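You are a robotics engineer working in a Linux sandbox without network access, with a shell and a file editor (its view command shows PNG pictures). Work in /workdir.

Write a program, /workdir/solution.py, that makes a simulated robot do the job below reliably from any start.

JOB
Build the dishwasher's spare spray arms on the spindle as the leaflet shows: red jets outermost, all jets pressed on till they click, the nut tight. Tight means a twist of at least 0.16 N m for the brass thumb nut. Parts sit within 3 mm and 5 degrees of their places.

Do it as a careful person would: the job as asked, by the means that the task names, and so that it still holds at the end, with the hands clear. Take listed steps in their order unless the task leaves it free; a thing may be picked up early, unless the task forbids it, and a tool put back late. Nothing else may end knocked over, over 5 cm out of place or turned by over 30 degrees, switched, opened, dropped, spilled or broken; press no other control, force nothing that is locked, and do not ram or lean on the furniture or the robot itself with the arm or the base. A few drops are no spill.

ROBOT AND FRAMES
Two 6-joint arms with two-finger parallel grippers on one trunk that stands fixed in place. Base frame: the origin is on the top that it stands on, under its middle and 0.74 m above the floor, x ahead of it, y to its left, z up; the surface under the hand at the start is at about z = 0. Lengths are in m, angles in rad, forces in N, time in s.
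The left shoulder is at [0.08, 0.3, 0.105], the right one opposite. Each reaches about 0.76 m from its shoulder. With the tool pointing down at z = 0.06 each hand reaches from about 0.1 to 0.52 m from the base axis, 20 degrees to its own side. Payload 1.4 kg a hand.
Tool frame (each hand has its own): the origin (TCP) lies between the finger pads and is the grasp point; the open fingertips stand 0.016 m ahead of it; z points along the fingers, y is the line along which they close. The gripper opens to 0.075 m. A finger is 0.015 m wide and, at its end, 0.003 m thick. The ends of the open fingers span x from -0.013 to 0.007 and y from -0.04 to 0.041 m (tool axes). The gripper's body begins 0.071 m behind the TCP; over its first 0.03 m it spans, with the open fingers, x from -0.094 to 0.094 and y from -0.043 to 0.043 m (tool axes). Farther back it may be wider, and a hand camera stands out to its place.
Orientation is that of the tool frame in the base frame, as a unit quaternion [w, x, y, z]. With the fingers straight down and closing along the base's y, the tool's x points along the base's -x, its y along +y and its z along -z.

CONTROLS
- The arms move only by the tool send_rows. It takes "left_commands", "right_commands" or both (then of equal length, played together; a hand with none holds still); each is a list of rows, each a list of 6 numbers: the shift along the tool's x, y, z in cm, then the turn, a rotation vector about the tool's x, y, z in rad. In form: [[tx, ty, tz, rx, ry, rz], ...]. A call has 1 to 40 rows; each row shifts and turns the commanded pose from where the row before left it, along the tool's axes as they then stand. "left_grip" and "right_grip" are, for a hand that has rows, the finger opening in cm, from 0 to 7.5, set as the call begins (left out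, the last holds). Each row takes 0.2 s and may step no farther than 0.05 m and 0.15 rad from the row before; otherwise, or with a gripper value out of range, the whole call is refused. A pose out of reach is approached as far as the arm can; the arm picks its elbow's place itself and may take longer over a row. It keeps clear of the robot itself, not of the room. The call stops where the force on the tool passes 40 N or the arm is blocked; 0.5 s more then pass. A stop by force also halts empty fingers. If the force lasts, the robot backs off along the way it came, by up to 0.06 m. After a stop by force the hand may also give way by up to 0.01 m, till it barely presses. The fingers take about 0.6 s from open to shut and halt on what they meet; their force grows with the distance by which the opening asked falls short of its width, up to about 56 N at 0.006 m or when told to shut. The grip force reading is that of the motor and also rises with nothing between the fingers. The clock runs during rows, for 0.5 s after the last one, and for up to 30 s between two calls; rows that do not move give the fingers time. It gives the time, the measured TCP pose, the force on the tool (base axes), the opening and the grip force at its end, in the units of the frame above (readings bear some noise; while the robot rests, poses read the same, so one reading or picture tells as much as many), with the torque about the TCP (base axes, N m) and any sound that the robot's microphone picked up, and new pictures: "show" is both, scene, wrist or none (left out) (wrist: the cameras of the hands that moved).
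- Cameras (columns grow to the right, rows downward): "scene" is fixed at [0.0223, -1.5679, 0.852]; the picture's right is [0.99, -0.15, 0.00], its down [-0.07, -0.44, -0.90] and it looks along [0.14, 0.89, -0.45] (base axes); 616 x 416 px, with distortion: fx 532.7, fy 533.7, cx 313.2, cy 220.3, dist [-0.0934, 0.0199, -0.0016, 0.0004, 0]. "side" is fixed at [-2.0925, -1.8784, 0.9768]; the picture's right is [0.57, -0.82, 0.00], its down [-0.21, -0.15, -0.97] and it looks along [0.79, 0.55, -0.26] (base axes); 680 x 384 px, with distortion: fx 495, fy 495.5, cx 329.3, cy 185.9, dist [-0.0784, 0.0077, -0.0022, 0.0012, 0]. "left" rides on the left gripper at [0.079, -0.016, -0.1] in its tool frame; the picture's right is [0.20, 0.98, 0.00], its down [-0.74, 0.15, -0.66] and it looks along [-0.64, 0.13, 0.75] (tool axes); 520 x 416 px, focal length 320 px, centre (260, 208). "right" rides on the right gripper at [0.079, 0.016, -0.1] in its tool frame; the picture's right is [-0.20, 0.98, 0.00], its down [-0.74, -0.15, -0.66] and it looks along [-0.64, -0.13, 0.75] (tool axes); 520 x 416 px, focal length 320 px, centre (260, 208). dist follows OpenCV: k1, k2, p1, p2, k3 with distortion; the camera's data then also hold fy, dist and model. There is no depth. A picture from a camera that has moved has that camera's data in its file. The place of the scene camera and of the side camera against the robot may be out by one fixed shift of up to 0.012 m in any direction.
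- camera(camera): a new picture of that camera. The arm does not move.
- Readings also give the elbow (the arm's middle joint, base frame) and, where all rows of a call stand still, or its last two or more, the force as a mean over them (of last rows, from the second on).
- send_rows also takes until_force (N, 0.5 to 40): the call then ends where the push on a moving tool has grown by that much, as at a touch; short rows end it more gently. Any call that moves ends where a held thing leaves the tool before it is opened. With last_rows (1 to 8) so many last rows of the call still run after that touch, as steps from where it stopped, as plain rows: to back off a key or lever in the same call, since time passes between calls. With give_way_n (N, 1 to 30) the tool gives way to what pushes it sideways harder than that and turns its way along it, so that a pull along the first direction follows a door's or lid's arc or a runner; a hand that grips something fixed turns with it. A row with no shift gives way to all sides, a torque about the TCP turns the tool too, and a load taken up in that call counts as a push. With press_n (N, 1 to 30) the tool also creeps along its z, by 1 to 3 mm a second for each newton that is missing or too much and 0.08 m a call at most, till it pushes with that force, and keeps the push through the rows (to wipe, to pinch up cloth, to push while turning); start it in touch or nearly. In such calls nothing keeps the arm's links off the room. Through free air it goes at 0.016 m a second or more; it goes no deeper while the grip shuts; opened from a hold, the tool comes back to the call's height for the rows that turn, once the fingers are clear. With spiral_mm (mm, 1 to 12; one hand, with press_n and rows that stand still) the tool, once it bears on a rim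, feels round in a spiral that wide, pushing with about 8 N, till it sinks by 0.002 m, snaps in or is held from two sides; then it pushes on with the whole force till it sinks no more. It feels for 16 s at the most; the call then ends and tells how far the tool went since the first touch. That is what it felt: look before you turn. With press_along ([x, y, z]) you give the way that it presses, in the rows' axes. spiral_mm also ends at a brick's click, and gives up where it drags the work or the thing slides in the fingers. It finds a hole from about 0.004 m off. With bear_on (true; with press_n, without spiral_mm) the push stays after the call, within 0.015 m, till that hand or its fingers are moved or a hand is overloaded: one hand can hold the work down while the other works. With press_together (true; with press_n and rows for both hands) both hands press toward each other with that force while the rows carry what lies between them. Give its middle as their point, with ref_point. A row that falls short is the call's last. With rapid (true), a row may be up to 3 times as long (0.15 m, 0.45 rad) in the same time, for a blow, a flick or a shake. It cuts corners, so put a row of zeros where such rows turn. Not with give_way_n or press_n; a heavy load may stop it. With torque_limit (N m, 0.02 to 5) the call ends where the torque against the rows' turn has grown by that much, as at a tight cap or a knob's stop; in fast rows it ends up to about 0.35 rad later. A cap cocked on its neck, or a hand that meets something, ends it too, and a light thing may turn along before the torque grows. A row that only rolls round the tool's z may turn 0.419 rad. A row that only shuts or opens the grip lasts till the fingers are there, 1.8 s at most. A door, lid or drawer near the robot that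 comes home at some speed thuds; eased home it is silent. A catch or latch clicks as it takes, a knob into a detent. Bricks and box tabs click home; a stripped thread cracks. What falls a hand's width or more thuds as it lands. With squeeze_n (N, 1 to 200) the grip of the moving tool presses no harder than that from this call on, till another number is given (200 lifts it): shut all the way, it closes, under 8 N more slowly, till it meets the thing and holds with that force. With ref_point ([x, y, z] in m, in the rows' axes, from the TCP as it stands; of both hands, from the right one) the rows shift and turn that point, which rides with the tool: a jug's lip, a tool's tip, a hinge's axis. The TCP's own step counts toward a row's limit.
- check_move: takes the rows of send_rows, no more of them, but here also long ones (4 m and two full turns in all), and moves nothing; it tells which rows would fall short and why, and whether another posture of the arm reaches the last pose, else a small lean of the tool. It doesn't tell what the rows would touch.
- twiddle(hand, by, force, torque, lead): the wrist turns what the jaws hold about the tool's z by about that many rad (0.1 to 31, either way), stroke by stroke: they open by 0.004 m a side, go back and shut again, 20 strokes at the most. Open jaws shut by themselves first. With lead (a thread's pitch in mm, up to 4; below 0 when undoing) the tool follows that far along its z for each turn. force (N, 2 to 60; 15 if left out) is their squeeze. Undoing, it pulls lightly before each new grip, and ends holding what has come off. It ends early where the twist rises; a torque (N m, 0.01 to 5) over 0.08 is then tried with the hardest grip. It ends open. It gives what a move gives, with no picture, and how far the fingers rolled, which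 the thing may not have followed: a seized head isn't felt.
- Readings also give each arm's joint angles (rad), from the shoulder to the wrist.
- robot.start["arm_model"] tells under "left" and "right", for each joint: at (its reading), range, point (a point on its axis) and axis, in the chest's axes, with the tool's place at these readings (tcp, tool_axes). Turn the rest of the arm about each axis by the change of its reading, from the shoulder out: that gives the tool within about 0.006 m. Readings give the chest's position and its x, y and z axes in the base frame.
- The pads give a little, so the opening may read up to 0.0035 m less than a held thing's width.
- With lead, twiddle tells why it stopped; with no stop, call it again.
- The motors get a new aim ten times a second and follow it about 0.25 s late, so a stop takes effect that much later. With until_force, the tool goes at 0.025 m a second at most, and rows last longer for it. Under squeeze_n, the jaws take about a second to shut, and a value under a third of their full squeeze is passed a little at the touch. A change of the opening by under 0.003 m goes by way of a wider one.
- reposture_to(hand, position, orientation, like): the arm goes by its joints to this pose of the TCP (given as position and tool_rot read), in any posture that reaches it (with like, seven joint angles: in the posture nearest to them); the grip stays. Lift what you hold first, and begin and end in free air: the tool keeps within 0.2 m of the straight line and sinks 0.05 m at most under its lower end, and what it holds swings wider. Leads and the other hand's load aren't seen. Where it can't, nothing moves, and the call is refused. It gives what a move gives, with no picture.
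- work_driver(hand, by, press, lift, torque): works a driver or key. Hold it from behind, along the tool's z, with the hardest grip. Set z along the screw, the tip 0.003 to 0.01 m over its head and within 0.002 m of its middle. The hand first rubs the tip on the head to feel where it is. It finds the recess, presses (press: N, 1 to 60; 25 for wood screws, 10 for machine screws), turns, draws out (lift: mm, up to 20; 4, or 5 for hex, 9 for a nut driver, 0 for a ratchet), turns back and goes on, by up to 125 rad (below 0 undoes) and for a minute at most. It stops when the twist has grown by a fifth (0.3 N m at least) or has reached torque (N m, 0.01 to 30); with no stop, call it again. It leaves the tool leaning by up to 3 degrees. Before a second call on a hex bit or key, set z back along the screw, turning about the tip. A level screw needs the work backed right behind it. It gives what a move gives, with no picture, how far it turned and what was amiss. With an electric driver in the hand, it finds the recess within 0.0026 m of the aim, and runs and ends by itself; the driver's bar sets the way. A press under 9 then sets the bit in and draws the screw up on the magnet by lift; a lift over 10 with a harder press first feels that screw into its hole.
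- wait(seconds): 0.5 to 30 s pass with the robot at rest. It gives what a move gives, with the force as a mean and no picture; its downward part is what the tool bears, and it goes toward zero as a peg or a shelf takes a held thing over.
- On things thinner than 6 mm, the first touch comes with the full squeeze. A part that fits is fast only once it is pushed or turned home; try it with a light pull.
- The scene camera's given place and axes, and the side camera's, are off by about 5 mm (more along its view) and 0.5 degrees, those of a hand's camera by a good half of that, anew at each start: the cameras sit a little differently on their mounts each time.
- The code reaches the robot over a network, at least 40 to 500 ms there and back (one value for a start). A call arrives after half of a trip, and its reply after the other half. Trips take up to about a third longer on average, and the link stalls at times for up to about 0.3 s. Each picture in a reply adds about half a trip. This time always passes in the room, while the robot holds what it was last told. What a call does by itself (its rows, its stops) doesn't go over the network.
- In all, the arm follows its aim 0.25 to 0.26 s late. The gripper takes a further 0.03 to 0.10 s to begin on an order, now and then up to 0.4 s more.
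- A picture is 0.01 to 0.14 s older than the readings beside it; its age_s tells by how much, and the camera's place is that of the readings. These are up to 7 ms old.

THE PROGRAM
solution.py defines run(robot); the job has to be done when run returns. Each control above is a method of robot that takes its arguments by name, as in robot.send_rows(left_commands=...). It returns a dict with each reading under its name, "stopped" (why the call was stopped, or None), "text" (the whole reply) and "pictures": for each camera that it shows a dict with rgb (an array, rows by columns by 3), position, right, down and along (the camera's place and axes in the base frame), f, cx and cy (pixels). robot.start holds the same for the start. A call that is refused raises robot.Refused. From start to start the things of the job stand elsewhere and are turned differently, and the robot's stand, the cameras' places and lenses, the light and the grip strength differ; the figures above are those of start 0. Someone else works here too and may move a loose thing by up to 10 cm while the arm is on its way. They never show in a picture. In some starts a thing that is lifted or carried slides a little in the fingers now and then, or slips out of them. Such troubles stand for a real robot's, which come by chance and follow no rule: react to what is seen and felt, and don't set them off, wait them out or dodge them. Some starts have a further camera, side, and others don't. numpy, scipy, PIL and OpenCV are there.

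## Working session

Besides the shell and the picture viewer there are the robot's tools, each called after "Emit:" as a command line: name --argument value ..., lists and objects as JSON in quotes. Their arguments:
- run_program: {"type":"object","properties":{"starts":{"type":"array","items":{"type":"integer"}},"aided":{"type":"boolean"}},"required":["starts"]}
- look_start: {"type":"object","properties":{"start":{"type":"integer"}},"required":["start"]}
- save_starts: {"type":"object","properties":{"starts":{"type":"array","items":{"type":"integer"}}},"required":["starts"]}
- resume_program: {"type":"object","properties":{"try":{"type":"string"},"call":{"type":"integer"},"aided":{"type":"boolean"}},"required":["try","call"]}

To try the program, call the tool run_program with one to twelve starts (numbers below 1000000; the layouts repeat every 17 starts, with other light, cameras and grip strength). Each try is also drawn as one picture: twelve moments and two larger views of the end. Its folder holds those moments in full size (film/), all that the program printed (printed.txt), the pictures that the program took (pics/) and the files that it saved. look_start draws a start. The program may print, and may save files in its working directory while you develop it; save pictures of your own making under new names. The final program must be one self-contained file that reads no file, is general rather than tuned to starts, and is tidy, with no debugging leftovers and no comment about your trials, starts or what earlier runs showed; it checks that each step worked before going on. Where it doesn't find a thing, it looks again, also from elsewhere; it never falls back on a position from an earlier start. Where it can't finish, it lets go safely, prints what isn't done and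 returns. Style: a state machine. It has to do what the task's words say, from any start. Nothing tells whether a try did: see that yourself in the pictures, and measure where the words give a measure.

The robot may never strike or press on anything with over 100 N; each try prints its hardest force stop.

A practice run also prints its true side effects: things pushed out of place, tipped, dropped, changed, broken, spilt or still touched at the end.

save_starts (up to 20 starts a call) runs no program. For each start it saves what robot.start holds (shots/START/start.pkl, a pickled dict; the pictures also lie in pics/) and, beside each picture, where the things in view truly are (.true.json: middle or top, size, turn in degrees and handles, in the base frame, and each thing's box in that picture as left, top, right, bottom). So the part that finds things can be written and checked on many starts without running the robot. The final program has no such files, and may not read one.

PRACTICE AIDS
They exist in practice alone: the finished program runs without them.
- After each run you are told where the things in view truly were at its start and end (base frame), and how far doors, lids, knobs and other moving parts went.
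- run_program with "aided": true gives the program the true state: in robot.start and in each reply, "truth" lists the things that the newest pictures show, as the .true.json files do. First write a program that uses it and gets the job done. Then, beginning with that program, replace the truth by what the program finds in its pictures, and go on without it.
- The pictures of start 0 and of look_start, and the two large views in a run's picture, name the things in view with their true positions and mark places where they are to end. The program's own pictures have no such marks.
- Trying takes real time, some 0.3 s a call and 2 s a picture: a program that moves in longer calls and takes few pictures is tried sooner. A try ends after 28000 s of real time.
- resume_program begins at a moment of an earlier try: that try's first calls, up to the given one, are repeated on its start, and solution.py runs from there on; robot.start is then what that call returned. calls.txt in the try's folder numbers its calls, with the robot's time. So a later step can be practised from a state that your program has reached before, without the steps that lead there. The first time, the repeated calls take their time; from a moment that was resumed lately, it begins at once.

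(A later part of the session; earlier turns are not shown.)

```bash
cd /workdir; cat src/e_bench.py
```

```text
# ---------------------------------------------------------------------------- the map of the bench

# The work place, measured from the spindle: the leaflet on its easel, the wall, and the
# stretch of bench between the neighbouring kits.
LEAFLET_FOOT, LEAFLET_HALF_WIDTH, LEAFLET_HEIGHT, LEAFLET_LEAN = 0.149, 0.213, 0.27, np.radians(29)
WALL = 0.355
OWN_STRETCH = (-0.535, 0.385)
# Their room, as blocks that are open to the back: front, right, left, height and lean of the front.
NEIGHBOURS = ((-0.18, 0.395, 9, 0.07, 0), (-0.14, 0.57, 9, 0.14, 0), (0.149, 0.51, 9, 0.27, LEAFLET_LEAN),
              (-0.3, -9, -0.56, 0.12, 0), (0.06, -9, -0.58, 0.27, LEAFLET_LEAN))
BENCH_GRID = np.array(list(product(np.arange(-0.36, 0.34, 0.02), np.arange(-0.52, 0.38, 0.02), [0.015])))
MAT_GRID = np.stack(np.meshgrid(np.arange(-125, 126), np.arange(-225, 226), 0, indexing="ij"), -1)[:, :, 0] * 0.002
PIXELS = 320                     # about the focal length: turns bearings into pixels


@dataclass(eq=False)
class Sighting:
    """The middle of a thing's top (or a point `lift` above it) in one picture."""
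    kind: Kind
    hand: Hand
    joints: np.ndarray
    bearing: np.ndarray
    quality: float
    yaw: float = 0.0
    lift: float = 0.0

    @classmethod
    def of(cls, shot, kind, pixel, quality, yaw=0.0, lift=0.0):
        return cls(kind, shot.hand, shot.joints, (pixel - shot.centre) / shot.focal, quality, yaw, lift)

    def at_height(self, z):
        place, axes = self.hand.camera(self.joints)
        ray = axes @ [*self.bearing, 1]
        return place + ray * (z - place[2]) / min(ray[2], -1e-3)


@dataclass(eq=False)
class Thing:
    """A loose part, or the spindle."""
    kind: Kind
    top: np.ndarray
    yaw: float = 0.0
    sightings: list = field(default_factory=list)
    misses: int = 0

    @property
    def foot(self):
        return self.top - self.kind.height * UP

    @property
    def present(self):
        return self.misses < min(2, len(self.sightings))

    @property
    def score(self):
        return sum(sighting.quality for sighting in self.sightings)

    def seen_in(self, joints):
        return any(sighting.joints is joints for sighting in self.sightings)

    def overlaps(self, other):
        least = 0.025 if self.kind is other.kind else 0.7 * (self.kind.radius + other.kind.radius)
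        return np.linalg.norm((self.top - other.top)[:2]) < least


def part_corners(kind, foot, axes):
    """Points on a part's outside; `axes` has its bar's direction first and its axis last."""
    rim = kind.radius * level(np.linspace(0, 2 * np.pi, 12, endpoint=False))
    points = [rim, rim + kind.height * UP]
    if kind.is_arm:
        length = np.linspace(-kind.half_length, kind.half_length, 25)
        points.append(list(product(length, (-kind.half_width, kind.half_width), (0, kind.height))))
    return foot + np.concatenate(points) @ axes.T


class Bench:
    """Where everything is. Each picture also refines the calibration of the hand that took it."""

    def __init__(self, hands):
        self.hands = hands
        self.things = []
        self.fingertips = {}
        self.spindle = None
        self.mat = None
        self.stack = []          # the kinds that are on the spindle, from the lowest
        self.yaws = {}           # of the arms on the spindle
        self.jets = {}           # (arm, nipple): the kind of jet that is on it
        self.arms_seen = []      # the arms on the spindle that the last picture showed
        self.unseen = np.ones(len(BENCH_GRID))

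    # -- what is known

    def axis(self, z):
        return np.array([*self.spindle.top[:2], z])

    def nipple(self, arm, distance, yaw=None):
        """The top of a nipple of an arm on the spindle."""
        return self.axis(arm.seat + arm.height) + distance * level(self.yaws[arm] if yaw is None else yaw)

    def loose(self, kind=None):
        """The loose parts, the surest first. Of two that overlap, only the surer one counts."""
        kept = []
        for thing in sorted((t for t in self.things if t.present), key=lambda t: (t.misses, -t.score)):
            if not any(thing.overlaps(other) for other in kept):
                kept.append(thing)
        return [t for t in kept if t.kind is not SPINDLE and kind in (None, t.kind)]

    def strike_off(self, thing):
        """A thing is gone from its place, and so are any doubles of it."""
        for other in self.things:
            if other.overlaps(thing) and other is not self.spindle:
                other.misses = np.inf

    def missing(self, kind):
        """How many of this kind are still to be built in."""
        return kind.count - (self.stack + list(self.jets.values())).count(kind)

    def astray(self, arm):
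        """The turn that would bring an arm on the spindle to the leaflet's direction."""
        return wrap(WANTED_YAW[arm] - self.yaws[arm], np.pi)

    def foreseen(self, kind):
        """The bench as it should be when this kind's turn has come."""
        later = copy(self)
        earlier = PARTS[:PARTS.index(kind)]
        later.things = [thing for thing in self.things if thing.kind not in earlier]
        later.stack = [k for k in earlier if not k.is_jet]
        later.yaws = {k: self.yaws[k] + self.astray(k) if k in self.yaws else WANTED_YAW[k] for k in earlier if k.is_arm}
        later.jets = {**self.jets, **{place: k for k in earlier if k.is_jet for place in JET_PLACES[k]}}
        return later

    def inside_mat(self, point):
        """How far this point lies within the mat, and the way across the nearest edge."""
        gaps = np.r_[point[:2] - self.mat[0], self.mat[1] - point[:2]]
        return gaps.min(), gaps.argmin() * np.pi / 2

    def support(self, thing):
        """The height that a thing's foot should have where it lies, and the doubt of that."""
        if thing.kind is SPINDLE:
            return MAT, 0.0002
        if self.mat is None:
            return 0.002, 0.002
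        if thing.kind.is_arm:
            ends = [self.inside_mat(thing.top + side * thing.kind.half_length * level(thing.yaw))[0] for side in (-1, 0, 1)]
            lies_on, lies_off = ends[1] > 0.004, max(ends) < -0.02
        else:
            inside = self.inside_mat(thing.top)[0]
            lies_on, lies_off = inside > 0.003, inside < -thing.kind.radius - 0.003
        return (MAT, 0.0003) if lies_on else (0.0, 0.0003) if lies_off else (0.002, 0.0012)

    # -- taking in pictures

    def detect(self, shot, held=None):
        """All sightings in one picture. It is left masked by what hides the bench."""
        shot.prepare()
        if held is not None:
            shot.hide(held)
        kinds, found = [RING, WIDE, BUSH, THIN, NUT], []
        if self.spindle is None:
            kinds.append(SPINDLE)
        else:
            found += self.sight_spindle(shot)
            self.track_arms(shot)
            self.hide_fixed(shot)
            kinds = [kind for kind in kinds if kind not in self.stack]
        seeds = [(t.kind, t.top) for t in self.things if t.present and t.kind in kinds and shot.sees(shot.project(t.top))]
        for kind, top, _ in round_candidates(shot, kinds):
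            if not any(k is kind and np.linalg.norm(shot.project(top) - shot.project(t)) < 3 for k, t in seeds):
                seeds.append((kind, top))
        fits = [(kind, find_round(shot, kind, top, 0.003)) for kind, top in seeds]
        taken = []
        for kind, (pixel, quality, yaw) in sorted(((k, f) for k, f in fits if f), key=lambda fit: -fit[1][1]):
            if all(np.linalg.norm(pixel - other) > 10 for other in taken):
                taken.append(pixel)
                found.append(Sighting.of(shot, kind, pixel, quality, yaw))
        return found + [Sighting.of(shot, kind, pixel, 0.8) for kind, pixel, _ in find_jets(shot)]

    def sight_spindle(self, shot):
        """The spindle, by its base or by the uppermost part on it."""
        sections = list(SPINDLE_SECTIONS[:2]) + [(k.radius, k.seat, k.seat + k.height) for k in self.stack]
        points, tangents = outline(shot, self.axis(0), sections + [(0.0067, sections[-1][2], 0.099)])
        low, high = (0.0, 0.03) if not self.stack else (sections[-1][1] + 0.004, sections[-1][2] + 1e-4)
        chosen = (points[:, 2] > low) & (points[:, 2] < high)
        anchor = self.axis(0.012 if not self.stack else high)
        fitted, quality = trace(shot, points[chosen], tangents[chosen], anchor, 0.004, 0.02)
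        if quality < 0.55 or shot.steepness(anchor) < 0.4:
            return []
        return [Sighting.of(shot, SPINDLE, shot.project(fitted), quality, lift=anchor[2] - self.spindle.top[2])]

    def track_arms(self, shot):
        """The arms turn freely on the spindle, so every picture of them tells their yaw anew."""
        self.arms_seen = []
        for arm, yaw in self.yaws.items():
            top = self.axis(arm.seat + arm.height)
            for span, needed in ((10, 0.45), (90, 0.6)):
                found, score = bar_yaw(shot, arm, top, yaw + np.radians(np.arange(-span, span, span / 90 + 0.2)))
                others = [abs(wrap(found - y, np.pi)) for k, y in self.yaws.items() if k is not arm]
                if score > needed and abs(found - yaw) < np.radians(span - 1) and (span == 10 or min(others, default=1) > 0.3):
                    self.yaws[arm] = found
                    self.arms_seen.append(arm)
                    break

    def hide_fixed(self, shot):
        across, up = np.meshgrid(np.linspace(-1, 1, 9) * LEAFLET_HALF_WIDTH, np.linspace(0, LEAFLET_HEIGHT, 9))
        shot.hide(self.axis(0) + np.stack([LEAFLET_FOOT + up * np.tan(LEAFLET_LEAN), across, up], -1).reshape(-1, 3))
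        sections = list(SPINDLE_SECTIONS[1:]) + [(k.radius, k.seat, k.seat + k.height) for k in self.stack]
        for radius, low, high in sections:
            shot.hide(np.vstack([circle(self.axis(z), radius + 0.001, count=12)[0] for z in (low, high)]))
        for arm, yaw in self.yaws.items():
            corners = product(np.linspace(-1, 1, 13) * arm.half_length, np.array([-1, 1]) * (arm.half_width + 0.005),
                              (arm.seat, arm.seat + arm.height + 0.008))
            shot.hide(self.axis(0) + np.array(list(corners)) @ rotation(yaw * UP).T)

    def note(self, sighting, gate):
        """Books a sighting with the nearest thing of its kind, or as a new thing."""
        if sighting.kind is SPINDLE and self.spindle is not None:
            self.spindle.sightings.append(sighting)
            return
        top = sighting.at_height(sighting.kind.height + 0.002)
        if self.spindle is not None:
            x, y, _ = top - self.spindle.top
            if x > WALL or not OWN_STRETCH[0] < y < OWN_STRETCH[1]:
                return
        near = [(np.linalg.norm(sighting.at_height(t.top[2]) - t.top), t) for t in self.things
                if t.kind is sighting.kind and t.misses < np.inf and not t.seen_in(sighting.joints)]
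        distance, thing = min(near, key=lambda pair: pair[0], default=(np.inf, None))
        if distance > gate:
            thing = Thing(sighting.kind, top)
            self.things.append(thing)
        thing.sightings.append(sighting)
        thing.misses = 0
        thing.top[:2] += (sighting.at_height(thing.top[2]) - thing.top)[:2] / len(thing.sightings)
        yaws = np.array([s.yaw for s in thing.sightings[-9:]])
        thing.yaw = yaws[::-1][np.abs(wrap(yaws[::-1, None] - yaws, np.pi)).sum(1).argmin()]

    def observe(self, shot, held=None, adjust=True):
        """Books what a picture shows, and what it should have shown but doesn't."""
        for sighting in self.detect(shot, held):
            top = sighting.at_height(0.015)
            self.note(sighting, 0.003 + 0.009 * np.linalg.norm(top - shot.place) / max(shot.steepness(top), 0.3))
        for thing in self.loose():
            if shot.shows(circle(thing.top, thing.kind.radius + 0.01)[0]).all() and not thing.seen_in(shot.joints):
                thing.misses += 1
        self.unseen[shot.shows(self.axis(0) + BENCH_GRID)] *= 0.2
        if adjust:
            self.adjust(2)

    def survey(self, shots):
        """Builds the map from the first pictures. True if they show the spindle."""
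        for hand in self.hands:
            self.fingertips[hand] = find_fingertips([s for s in shots if s.hand is hand])
            if self.fingertips[hand] is not None:
                self.fingertips[hand] = (self.fingertips[hand] - shots[0].centre) / shots[0].focal
        self.things, sightings = [], []
        for shot in shots:
            sightings += self.detect(shot)
            shot.forget()
        for gate, with_jets in ((0.09, False), (0.04, False), (0.02, True), (0.012, True), (0.008, True)):
            self.things = []
            for sighting in sorted(sightings, key=lambda s: -s.quality):
                if with_jets or not sighting.kind.is_jet:
                    self.note(sighting, gate)
            self.adjust(5, looseness=gate / 0.006)
        self.spindle = max((t for t in self.things if t.kind is SPINDLE), key=lambda t: t.score, default=None)
        if self.spindle is None or len(self.spindle.sightings) < 3:
            self.spindle = None
            return False
        self.things, self.spindle.sightings = [self.spindle], []
        votes = 0
        for shot in shots:
            self.observe(shot, adjust=False)
            votes = votes + self.mat_votes(shot)
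            shot.forget()
        self.fit_mat(votes)
        self.adjust(4)
        return True

    def mat_votes(self, shot):
        points = self.axis(MAT) + MAT_GRID
        pixels = shot.project(points)
        return (shot.sees(pixels) & (shot.steepness(points) > 0.6)) * np.where(is_mat(sample(shot.rgb, pixels)), 3, -1)

    def fit_mat(self, votes):
        """The mat's edges: going out from the spindle, where the votes for its colour end."""
        edges = []
        for profile in (votes[:, 75:-75].sum(1), votes[75:-75].sum(0)):
            middle = len(profile) // 2
            edges.append([-np.cumsum(profile[middle::-1]).argmax() - 0.5, np.cumsum(profile[middle:]).argmax() + 0.5])
        self.mat = self.spindle.top[:2] + 0.002 * np.array(edges).T

    # -- least squares over all sightings

    def hand_misfit(self, hand, error, joints, points, bearings):
        """How badly a calibration explains a hand's sightings (in pixels), its fingertips and its first pose."""
        place, axes = hand.camera(joints, error)
        local = np.einsum("ni,nij->nj", points - place, axes)
        misfit = PIXELS * (local[:, :2] / local[:, 2:] - bearings)
        home = hand.chain.home
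        priors = [error / ERROR_SPREAD, (hand.pose(home + hand.bending(home), error)[0] - hand.chain.tcp) / 0.003]
        if self.fingertips.get(hand) is not None:
            mount, turn = hand.camera_in_tool(error)
            tips = (FINGERTIPS - mount) @ turn
            priors.append(2 * PIXELS * (tips[:, :2] / tips[:, 2:] - self.fingertips[hand]).ravel())
        slopes = PIXELS * (axes[:, :, :2].swapaxes(1, 2) - local[:, :2, None] / local[:, 2:, None] * axes[:, None, :, 2])
        return misfit, np.concatenate(priors), slopes / local[:, 2:, None]

    def adjust(self, rounds, looseness=1.0):
        """Fits both hands' calibrations and all things' places to all sightings."""
        things, size = [t for t in self.things if t.sightings], len(ERROR_SPREAD)
        first = size * len(self.hands)
        for _ in range(rounds):
            normal, right = np.diag(np.r_[np.zeros(first), np.full(3 * len(things), 100.0)]), np.zeros(first + 3 * len(things))
            for i, thing in enumerate(things):
                height, doubt = self.support(thing)
                normal[first + 3 * i + 2, first + 3 * i + 2] += doubt ** -2
                right[first + 3 * i + 2] += (height - thing.foot[2]) * doubt ** -2
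            for h, hand in enumerate(self.hands):
                own = [(i, s) for i, thing in enumerate(things) for s in thing.sightings if s.hand is hand]
                data = (np.reshape([s.joints for _, s in own], (-1, 6)),
                        np.reshape([things[i].top + s.lift * UP for i, s in own], (-1, 3)),
                        np.reshape([s.bearing for _, s in own], (-1, 2)))
                misfit, priors, slopes = self.hand_misfit(hand, hand.error, *data)
                spread = looseness * np.array([0.6 if s.kind.is_jet else 1.0 for _, s in own])[:, None]
                weight = 1 / np.sqrt(spread ** 2 + 0.3 * (misfit ** 2).sum(1, keepdims=True))
                values = np.r_[(misfit * weight).ravel(), priors]
                matrix = np.zeros((len(values), len(right)))
                for j, nudge in enumerate(1e-6 * np.eye(size)):
                    other, other_priors, _ = self.hand_misfit(hand, hand.error + nudge, *data)
                    matrix[:, size * h + j] = 1e6 * (np.r_[(other * weight).ravel(), other_priors] - values)
                for n, (i, _) in enumerate(own):
                    matrix[2 * n:2 * n + 2, first + 3 * i:first + 3 * i + 3] = slopes[n] * weight[n]
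                normal += matrix.T @ matrix
                right -= matrix.T @ values
            step = np.linalg.solve(normal, right)
            for h, hand in enumerate(self.hands):
                hand.error = hand.error + step[size * h:size * (h + 1)]
            for thing, shift in zip(things, step[first:].reshape(-1, 3)):
                thing.top = thing.top + shift
```

```bash
cd /workdir; cat src/f_plan.py
```

```text
# ---------------------------------------------------------------------------- keeping clear

class Body:
    """A hand, and the part in it, as balls."""
    WRIST = np.array([(-0.105, 0, -0.165), (-0.044, 0, -0.19), (-0.044, 0, -0.24)])   # tool frame, at no roll

    def __init__(self, hand, opening, hold=None):
        x, z, thickness = polyline(FINGER, np.array([0.007, 0.007, 1])).T
        balls = [np.c_[x, side * (opening / 2 + share * thickness), z, 0 * x] for side in (-1, 1) for share in (0, 1)]
        balls.append(list(product(np.linspace(-0.082, -0.006, 6), np.linspace(-0.03, 0.03, 4), [-0.084], [0.014])))
        camera = hand.mount[0] - 0.015 * hand.mount[1][:, 2]
        balls.append(np.insert(np.linspace([-0.01, 0, -0.12], camera, 9), 3, 0.009, axis=1))
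        balls.append([(*camera, 0.021), (-0.044, 0, -0.11, 0.036), (-0.044, 0, -0.15, 0.036)])
        if hold is not None:
            balls.append(np.insert(hold.corners(), 3, 0.003, axis=1))
        balls = np.concatenate(balls)
        self.hand, self.centres, self.sizes = hand, balls[:, :3], np.r_[balls[:, 3], [0.043] * len(self.WRIST)]

    def at(self, joints):
        pieces = []
        for centres, angles in ((self.centres, joints), (self.WRIST, joints * [1, 1, 1, 1, 1, 0])):
            position, axes = self.hand.planned(angles)
            pieces.append(position[..., None, :] + centres @ axes.swapaxes(-1, -2))
        return np.concatenate(pieces, -2), self.sizes


class Obstacles:
    """All that a hand may hit, taken as solid down to the bench; so the way straight up is always free."""

    def __init__(self, bench, hand, without=None, yaws=None):
        self.prisms = []
        for thing in bench.loose():
            if thing is not without:
                self.add_part(thing.kind, thing.top, thing.yaw)
        self.add(bench.axis(0.009), 0.045)
        self.add(bench.axis(0.029), 0.021)
        self.add(bench.axis(SPINDLE_TIP), 0.0067)
        for kind in bench.stack:
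            if kind is without:
                continue
            yaw = (yaws or bench.yaws).get(kind, 0.0)
            self.add_part(kind, bench.axis(kind.seat + kind.height), yaw)
            for (arm, distance), jet in bench.jets.items():
                if arm is kind:
                    self.add(bench.nipple(arm, distance, yaw) + (jet.height - NIPPLE) * UP, jet.radius)
        self.add((0, 0, 0.08), 0.05)
        self.add((-0.01, 0, 0.8), 0.03)
        for other in bench.hands:
            x, y, _ = other.chain.shoulder
            self.add((x, y, 0.012), 0.04, (0, 0.075))
            self.add((x, y, 0.16 if other is hand else 0.5), 0.05 if other is hand else 0.08)
        self.prisms = np.array(self.prisms, np.float32)
        self.origin = bench.axis(0)
        self.blocks = [(LEAFLET_FOOT, -LEAFLET_HALF_WIDTH, LEAFLET_HALF_WIDTH, LEAFLET_HEIGHT, LEAFLET_LEAN),
                       (WALL, -9, 9, 9, 0), *NEIGHBOURS]

    def add(self, top, radius, half=(0, 0)):
        """An upright prism: all within `radius` of the line from top - half to top + half."""
        self.prisms.append((*top, radius, *half[:2]))

    def add_part(self, kind, top, yaw):
        self.add(top, kind.radius)
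        if kind.is_arm:
            self.add(top - NIPPLE * UP, kind.half_width, (kind.half_length - kind.half_width / 2) * level(yaw))
            self.add(top, 0.004, kind.nipples[-1] * level(yaw))

    @staticmethod
    def outside(*gaps):
        """The distance to a corner, from the distances beyond its faces."""
        return np.sqrt(sum(np.maximum(gap, 0) ** 2 for gap in gaps)) + np.minimum(np.maximum.reduce(gaps), 0)

    def clearance(self, centres, sizes, floor=False, lift=0.0):
        """For each set of balls, how near they come to anything, up to 0.05 m."""
        x, y, z = np.ascontiguousarray(np.moveaxis(centres + lift * UP, -1, 0), np.float32)
        sizes = np.float32(sizes)
        low, high = ([extreme(a + sign * (sizes + 0.05), initial=-sign * 9) for a in (x, y, z)]
                     for extreme, sign in ((np.min, -1), (np.max, 1)))
        nearest = z - MAT if floor else np.full_like(z, 9)
        for px, py, top, radius, hx, hy in self.prisms:
            if top > low[2] and low[0] < px + abs(hx) + radius and px - abs(hx) - radius < high[0] \
                    and low[1] < py + abs(hy) + radius and py - abs(hy) - radius < high[1]:
                dx, dy = x - px, y - py
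                share = np.clip((dx * hx + dy * hy) / (hx * hx + hy * hy + np.float32(1e-12)), -1, 1)
                dx, dy = dx - share * hx, dy - share * hy
                nearest = np.minimum(nearest, self.outside(np.sqrt(dx * dx + dy * dy) - radius, z - top))
        x, y = x - np.float32(self.origin[0]), y - np.float32(self.origin[1])
        for front, right, left, height, lean in self.blocks:
            before = (front - x) * float(np.cos(lean)) + z * float(np.sin(lean))
            nearest = np.minimum(nearest, self.outside(before, np.maximum(right - y, y - left), z - height))
        return np.minimum((nearest - sizes).min(-1), 0.05)


def column(body, obstacles, position, axes, seed=None):
    """Postures from a pose straight up, till the hand is well clear or can go no higher."""
    joints, room = body.hand.solve(position + np.arange(13)[:, None] * 0.01 * UP, np.broadcast_to(axes, (13, 3, 3)), seed)
    enough = (obstacles.clearance(*body.at(joints), floor=True) > 0.03)[:-1] | (room[1:] < 0.03)
    return joints[:np.append(enough, True).argmax() + 1]


def route(body, obstacles, start, end):
    """Corners of a clear way between two postures, by way of raised ones. None if there is none."""
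    chain = body.hand.chain

    def raised(joints):
        steps = [amount * np.array([0, *way, 0, 0]) for amount in (0.12, 0.25, 0.4, 0.6)
                 for way in ((-1, 0, 0), (-1, 0, 1), (-1, 0.7, 0), (0, -1, 1))]
        return [joints] + [np.clip(joints + step, chain.low + 0.05, chain.high - 0.05) for step in steps]

    def gaps(path):
        return obstacles.clearance(*body.at(path), floor=True)

    def cost(a, b, least):
        clear = gaps(polyline([a, b], 0.035))
        crowding = np.sum(np.maximum(0.03 - clear, 0) ** 2) / 0.02 ** 2
        return np.linalg.norm(b - a) + crowding if clear.min() > least else np.inf

    lows = [min(0.006, gaps(joints) - 0.002) for joints in (start, end)]
    outs, ins = ([(cost(joints, via, least), via) for via in raised(joints)] for joints, least in zip((start, end), lows))
    best, way = np.inf, None
    pairs = [(first + second, np.linalg.norm(a - b), a, b) for first, a in outs for second, b in ins]
    for ends, length, a, b in sorted(pairs, key=lambda pair: pair[0] + pair[1]):
        if ends + length > best - 0.05 or ends == np.inf:
            break
        total = ends + cost(a, b, min(lows))
        if total < best:
            best, way = total, [start, a, b, end]
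    return way


# ---------------------------------------------------------------------------- choosing grasps

GRASP_POINT = np.array([0.0, 0.0, 0.014])     # near the fingers' ends; it goes on the part's axis
TILTS = (0.0, 0.15, 0.3, 0.45, 0.6, 0.72)
YAWS = np.radians(np.arange(0, 360, 15))
STROKE = 6                                    # of the nut, in steps of YAWS
HOVER = 0.04
ROOMY, SNUG = 0.014, 0.008                    # how much wider than a part the fingers open


@dataclass(eq=False)
class Hold:
    """How a part sits in a hand: its foot and its axes in the tool frame."""
    kind: Kind
    foot: np.ndarray
    axes: np.ndarray
    tilt: float

    @classmethod
    def planned(cls, kind, tilt, skew=0.0, higher=0.0, outward=0.0):
        tool = tool_axes(skew, tilt)
        height = kind.grip + higher + 0.007 * abs(np.sin(tilt)) + 0.002 * np.cos(tilt)
        return cls(kind, GRASP_POINT - np.array([outward, 0, height]) @ tool, tool.T, tilt)

    @property
    def tilt_cost(self):
        return 0.8 * self.tilt ** 2 + 4 * max(self.tilt - 0.55, 0)

    def tool_pose(self, foot, yaw):
        """Where the tool has to be for the part to stand upright there."""
        axes = rotation(np.multiply.outer(yaw, UP)) @ self.axes.T
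        return foot - axes @ self.foot, axes

    def yaw(self, axes):
        """How the part is turned while the tool has these axes."""
        bar = axes @ self.axes[:, 0]
        return np.arctan2(bar[1], bar[0])

    def corners(self):
        return part_corners(self.kind, self.foot, self.axes)


@dataclass(eq=False)
class Goal:
    """Where a part's foot is to go, and from how far above it is lowered."""
    foot: np.ndarray
    hover: float
    yaw: float = None        # wanted of an arm
    nipple: tuple = None     # (arm, distance) for a jet
    aside: bool = False      # only put down on the mat


@dataclass(eq=False)
class Plan:
    cost: float
    hand: Hand
    thing: Thing
    goal: Goal
    hold: Hold
    opening: float
    pick_yaw: float
    place_yaw: float


def goals_for(bench, kind):
    if kind.is_jet:
        return [Goal(bench.nipple(*place) - NIPPLE * UP, NIPPLE + 0.016, nipple=place)
                for place in JET_PLACES[kind] if place not in bench.jets]
    return [Goal(bench.axis(kind.seat), SPINDLE_TIP + 0.013 - kind.seat, WANTED_YAW.get(kind))]


def postures(hand, holds, foot, yaws, hover):
    """For each hold at each yaw: the joints, and a cost that is infinite where the hand can't be there and above."""
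    position, axes = (np.array(part) for part in zip(*(hold.tool_pose(foot, yaws) for hold in holds)))
    joints, costs = np.zeros(position.shape[:2] + (6,)), np.full(position.shape[:2], np.inf)
    away = position - hand.chain.shoulder
    distance = np.linalg.norm(away[..., :2], axis=-1)
    near = (distance < 0.68) & (np.abs(wrap(heading_of(axes) - np.arctan2(away[..., 1], away[..., 0]))) < 2.3)
    if near.any():
        both, room = hand.solve(np.stack([position[near], position[near] + hover * UP]), np.stack([axes[near]] * 2))
        joints[near], room = both[0], room.min(0)
        strain = 0.04 * both[0, :, 5] ** 2 + 8 * np.maximum(distance[near] - 0.4, 0) ** 2 + 20 * np.maximum(0.17 - distance[near], 0)
        costs[near] = np.where(room > 0.035, 0.02 / np.maximum(room, 0.035) + strain, np.inf)
    return joints, costs


def with_crowding(joints, costs, body, obstacles, lift=0.0):
    """These costs, raised where the hand comes near something and infinite where it would touch."""
    costs, reached = costs.copy(), costs < np.inf
    clear = obstacles.clearance(*body.at(joints[reached]), lift=lift)
    costs[reached] += np.where(clear > 0.0025, (0.008 / np.maximum(clear, 0.0025)) ** 2, np.inf)
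    return costs


def grasps(kind):
    return list(product(TILTS, (-0.4, -0.2, 0.0, 0.2, 0.4) if kind.is_arm else (0.0,)))


class Picks:
    """The ways in which one hand could pick one thing up."""

    def __init__(self, bench, hand, thing):
        self.bench, self.hand, self.thing = bench, hand, thing
        kind, self.yaws = thing.kind, YAWS
        inside, across_edge = bench.inside_mat(thing.top)
        if kind.is_arm:
            self.yaws = thing.yaw + np.array([0, np.pi])
        elif -kind.radius - 0.001 < inside < 0.001:     # it leans on the mat's edge; the pads set it upright
            self.yaws = across_edge + np.pi / 2 + np.add.outer([0, np.pi], [-0.25, 0, 0.25]).ravel()
        higher = max(0.0, MAT - thing.foot[2]) if inside > -kind.radius - 0.015 else 0.0
        self.styles = [(0.0, higher, ROOMY), (1.0, higher, SNUG)]
        if not kind.is_jet and kind is not RING:
            self.styles.append((1.0, 0.011 - kind.grip, ROOMY))
        self.holds = {higher: [Hold.planned(kind, tilt, skew, higher) for tilt, skew in grasps(kind)]
                      for _, higher, _ in self.styles}
        self.postures = {higher: postures(hand, holds, thing.foot, self.yaws, HOVER) for higher, holds in self.holds.items()}

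    def hidden(self, joints, obstacles):
        """Whether something stands between the thing and the camera, while the hand is above it."""
        camera = self.hand.camera(joints)[0] + HOVER * UP
        line = self.thing.top + np.linspace(0.1, 0.9, 17)[:, None] * (camera - self.thing.top)[..., None, :]
        return obstacles.clearance(line, 0.008) < 0

    def options(self, arm_yaws=None):
        """For each grasp the best way: its cost, the hold, the opening and the yaw."""
        thing, obstacles = self.thing, Obstacles(self.bench, self.hand, self.thing, arm_yaws)
        covered = obstacles.clearance(part_corners(thing.kind, thing.foot, rotation(thing.yaw * UP)), 0.006, lift=0.036) < 0
        options = []
        for extra, higher, gap in self.styles:
            opening = 2 * thing.kind.radius + gap
            costs = with_crowding(*self.postures[higher], Body(self.hand, opening), obstacles) + (np.inf if covered else extra)
            costs = costs + 2 * self.hidden(self.postures[higher][0], obstacles)
            options.append([(row.min() + hold.tilt_cost, hold, opening, self.yaws[row.argmin()])
                            for row, hold in zip(costs, self.holds[higher])])
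        return [min(styles, key=lambda option: option[0]) for styles in zip(*options)]


def place_options(bench, hand, holds, goal, without=None):
    """For each hold: the cost of bringing the part to a goal so, and the best yaw."""
    kind = holds[0].kind
    yaws = YAWS + (goal.yaw or 0.0)
    costs = with_crowding(*postures(hand, holds, goal.foot, yaws, goal.hover), Body(hand, 2 * kind.radius + ROOMY),
                          Obstacles(bench, hand, without), 0.0 if goal.aside else 0.008)
    if goal.yaw is not None:
        astray = np.abs(wrap(YAWS, np.pi))
        costs = costs + np.where(astray < 0.01, 0, np.inf if goal.aside else 3 + 2 * astray)
    if kind is NUT and not goal.aside:
        costs = np.max([np.roll(costs, step, axis=1) for step in range(STROKE + 1)], axis=0)
    return [(row.min(), yaws[row.argmin()]) for row in costs]


def carries(bench, things, goals):
    """The best plan for each thing to each goal, by one hand; its cost is infinite if there is none."""
    holds = [Hold.planned(things[0].kind, tilt, skew) for tilt, skew in grasps(things[0].kind)]
    plans = {}
    for hand in bench.hands:
        picks = {thing: Picks(bench, hand, thing).options() for thing in things}
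        for goal in goals:
            places = place_options(bench, hand, holds, goal, things[0] if len(things) == 1 else None)
            for thing in things:
                options = [Plan(first + second, hand, thing, goal, *pick, place_yaw)
                           for (first, *pick), (second, place_yaw) in zip(picks[thing], places)]
                plans[thing, goal] = min(options + [plans.get((thing, goal), options[0])], key=lambda plan: plan.cost)
    return plans


def plan_fitting(bench, things, goals):
    """The first carry of the best pairing of things with goals."""
    plans = carries(bench, things, goals)
    count = min(len(things), len(goals))
    pairings = [[plans[pair] for pair in zip(chosen, order)]
                for chosen in combinations(things, count) for order in permutations(goals, count)]
    return min(min(pairings, key=lambda pairing: sum(min(plan.cost, 30) for plan in pairing)), key=lambda plan: plan.cost)


def free_spots(bench, kind, without=None):
    """Goals on the mat with room around them, now and when the kind's turn comes; the handiest first."""
    xs, ys = (np.arange(low + 0.025, high - 0.025, 0.025) for low, high in bench.mat.T)
    spots = np.array(list(product(xs, ys, [MAT])))
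    yaw = np.pi / 2 if kind.is_arm else 0.0
    corners = part_corners(kind, spots[:, None], rotation(yaw * UP))
    room = np.min([Obstacles(state, bench.hands[0], without).clearance(corners, 0.0)
                   for state in (bench, bench.foreseen(kind))], axis=0)
    reach = np.array([np.linalg.norm((spots - hand.chain.shoulder)[:, :2], axis=1) for hand in bench.hands])
    crowded = np.maximum(0.13 - np.linalg.norm(spots - bench.axis(MAT), axis=1), 0)
    goals = []
    for i in np.argsort(np.maximum(reach.max(0), 0.45) + np.maximum(reach.min(0), 0.36) + 2 * crowded - 5 * room):
        if room[i] > 0.015 and all(np.linalg.norm(spots[i] - goal.foot) > 0.04 for goal in goals):
            goals.append(Goal(spots[i], HOVER, yaw if kind.is_arm else None, aside=True))
    return goals


def plan_relay(bench, thing, nipple=None):
    """A carry to a spot from which a hand can take the thing on to its place, when its turn comes."""
    later = bench.foreseen(thing.kind)
    later.things = [other for other in later.things if other is not thing]
    goals = [goal for goal in goals_for(later, thing.kind) if nipple in (None, goal.nipple)]
    best = None
    for spot in free_spots(bench, thing.kind, thing)[:8]:
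        first = carries(bench, [thing], [spot])[thing, spot]
        if first.cost < np.inf:
            there = Thing(thing.kind, spot.foot + thing.kind.height * UP, spot.yaw or 0.0)
            second = min(plan.cost for plan in carries(later, [there], goals).values())
            first.cost += second
            if best is None or first.cost < best.cost:
                best = first
            if second < 1.3:
                break
    return best if best is not None and best.cost < np.inf else None


def plan_turn(bench, arm, angle):
    """A hand and a hold for turning an arm on the spindle between loosely closed fingers."""
    places = (np.array(arm.nipples[1:]) + arm.nipples[:-1]) / 2
    holds = [Hold.planned(arm, tilt, skew, outward=outward)
             for tilt in TILTS for skew in (0.0, np.pi) for outward in places if outward]
    yaws = bench.yaws[arm] + np.linspace(0, angle, 5)
    options = []
    for hand in bench.hands:
        costs = with_crowding(*postures(hand, holds, bench.axis(arm.seat), yaws, 0.03),
                              Body(hand, 2 * arm.half_width + ROOMY), Obstacles(bench, hand, arm))
        options += [(row.max() + hold.tilt_cost, hand, hold) for row, hold in zip(costs, holds)]
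    cost, hand, hold = min(options, key=lambda option: option[0])
    return (hand, hold) if cost < np.inf else None


def plan_unblocking(bench, things):
    """Turns of the arms on the spindle that let a hand get at one of these things, or None."""
    angles = np.radians([0, 20, -20, 40, -40, 65, -65, 90])
    picks = [Picks(bench, hand, thing) for hand in bench.hands for thing in things]
    best, least = None, np.inf
    for turns in sorted(product(angles, repeat=len(bench.yaws)), key=lambda t: np.abs(t).sum() + np.count_nonzero(t))[1:]:
        effort = 2 * (np.abs(turns).sum() + np.count_nonzero(turns))
        if effort > least:
            break
        yaws = {arm: yaw + turn for (arm, yaw), turn in zip(bench.yaws.items(), turns)}
        cost = effort + min(option[0] for ways in picks for option in ways.options(yaws))
        if cost < least:
            best, least = yaws, cost
    return best


def plan_view(bench, window, points, weights, seed):
    """Of many random postures, the clear one whose picture should show the most of these points."""
    low, high = [-1.6, -0.6, 0.5, 0.6, 1.1, -1.9], [1.6, 1.2, 2.2, 1.45, 2.0, 1.9]
    joints = np.random.default_rng(seed).uniform(low, high, (1500, 6))
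    options = []
    for hand in bench.hands:
        place, axes = hand.camera(joints)
        handy = np.flatnonzero((axes[:, 2, 2] < -0.55) & (place[:, 2] > 0.17) & (place[:, 2] < 0.36))
        gains = [weights @ replace(window[hand], place=place[i], axes=axes[i]).shows(points) for i in handy]
        best = handy[np.argsort(gains)[::-1][:60]]
        obstacles = Obstacles(bench, hand)
        for i in best[obstacles.clearance(*Body(hand, OPEN).at(joints[best]), floor=True) > 0.035][:10]:
            shown = np.flatnonzero(replace(window[hand], place=place[i], axes=axes[i]).shows(points))
            lines = points[shown, None] + np.linspace(0.12, 0.8, 12)[:, None] * (place[i] - points[shown, None])
            options.append((weights[shown] @ (obstacles.clearance(lines, 0.0) > 0), hand, joints[i]))
    return max(options, key=lambda option: option[0])[1:] if options else None
```

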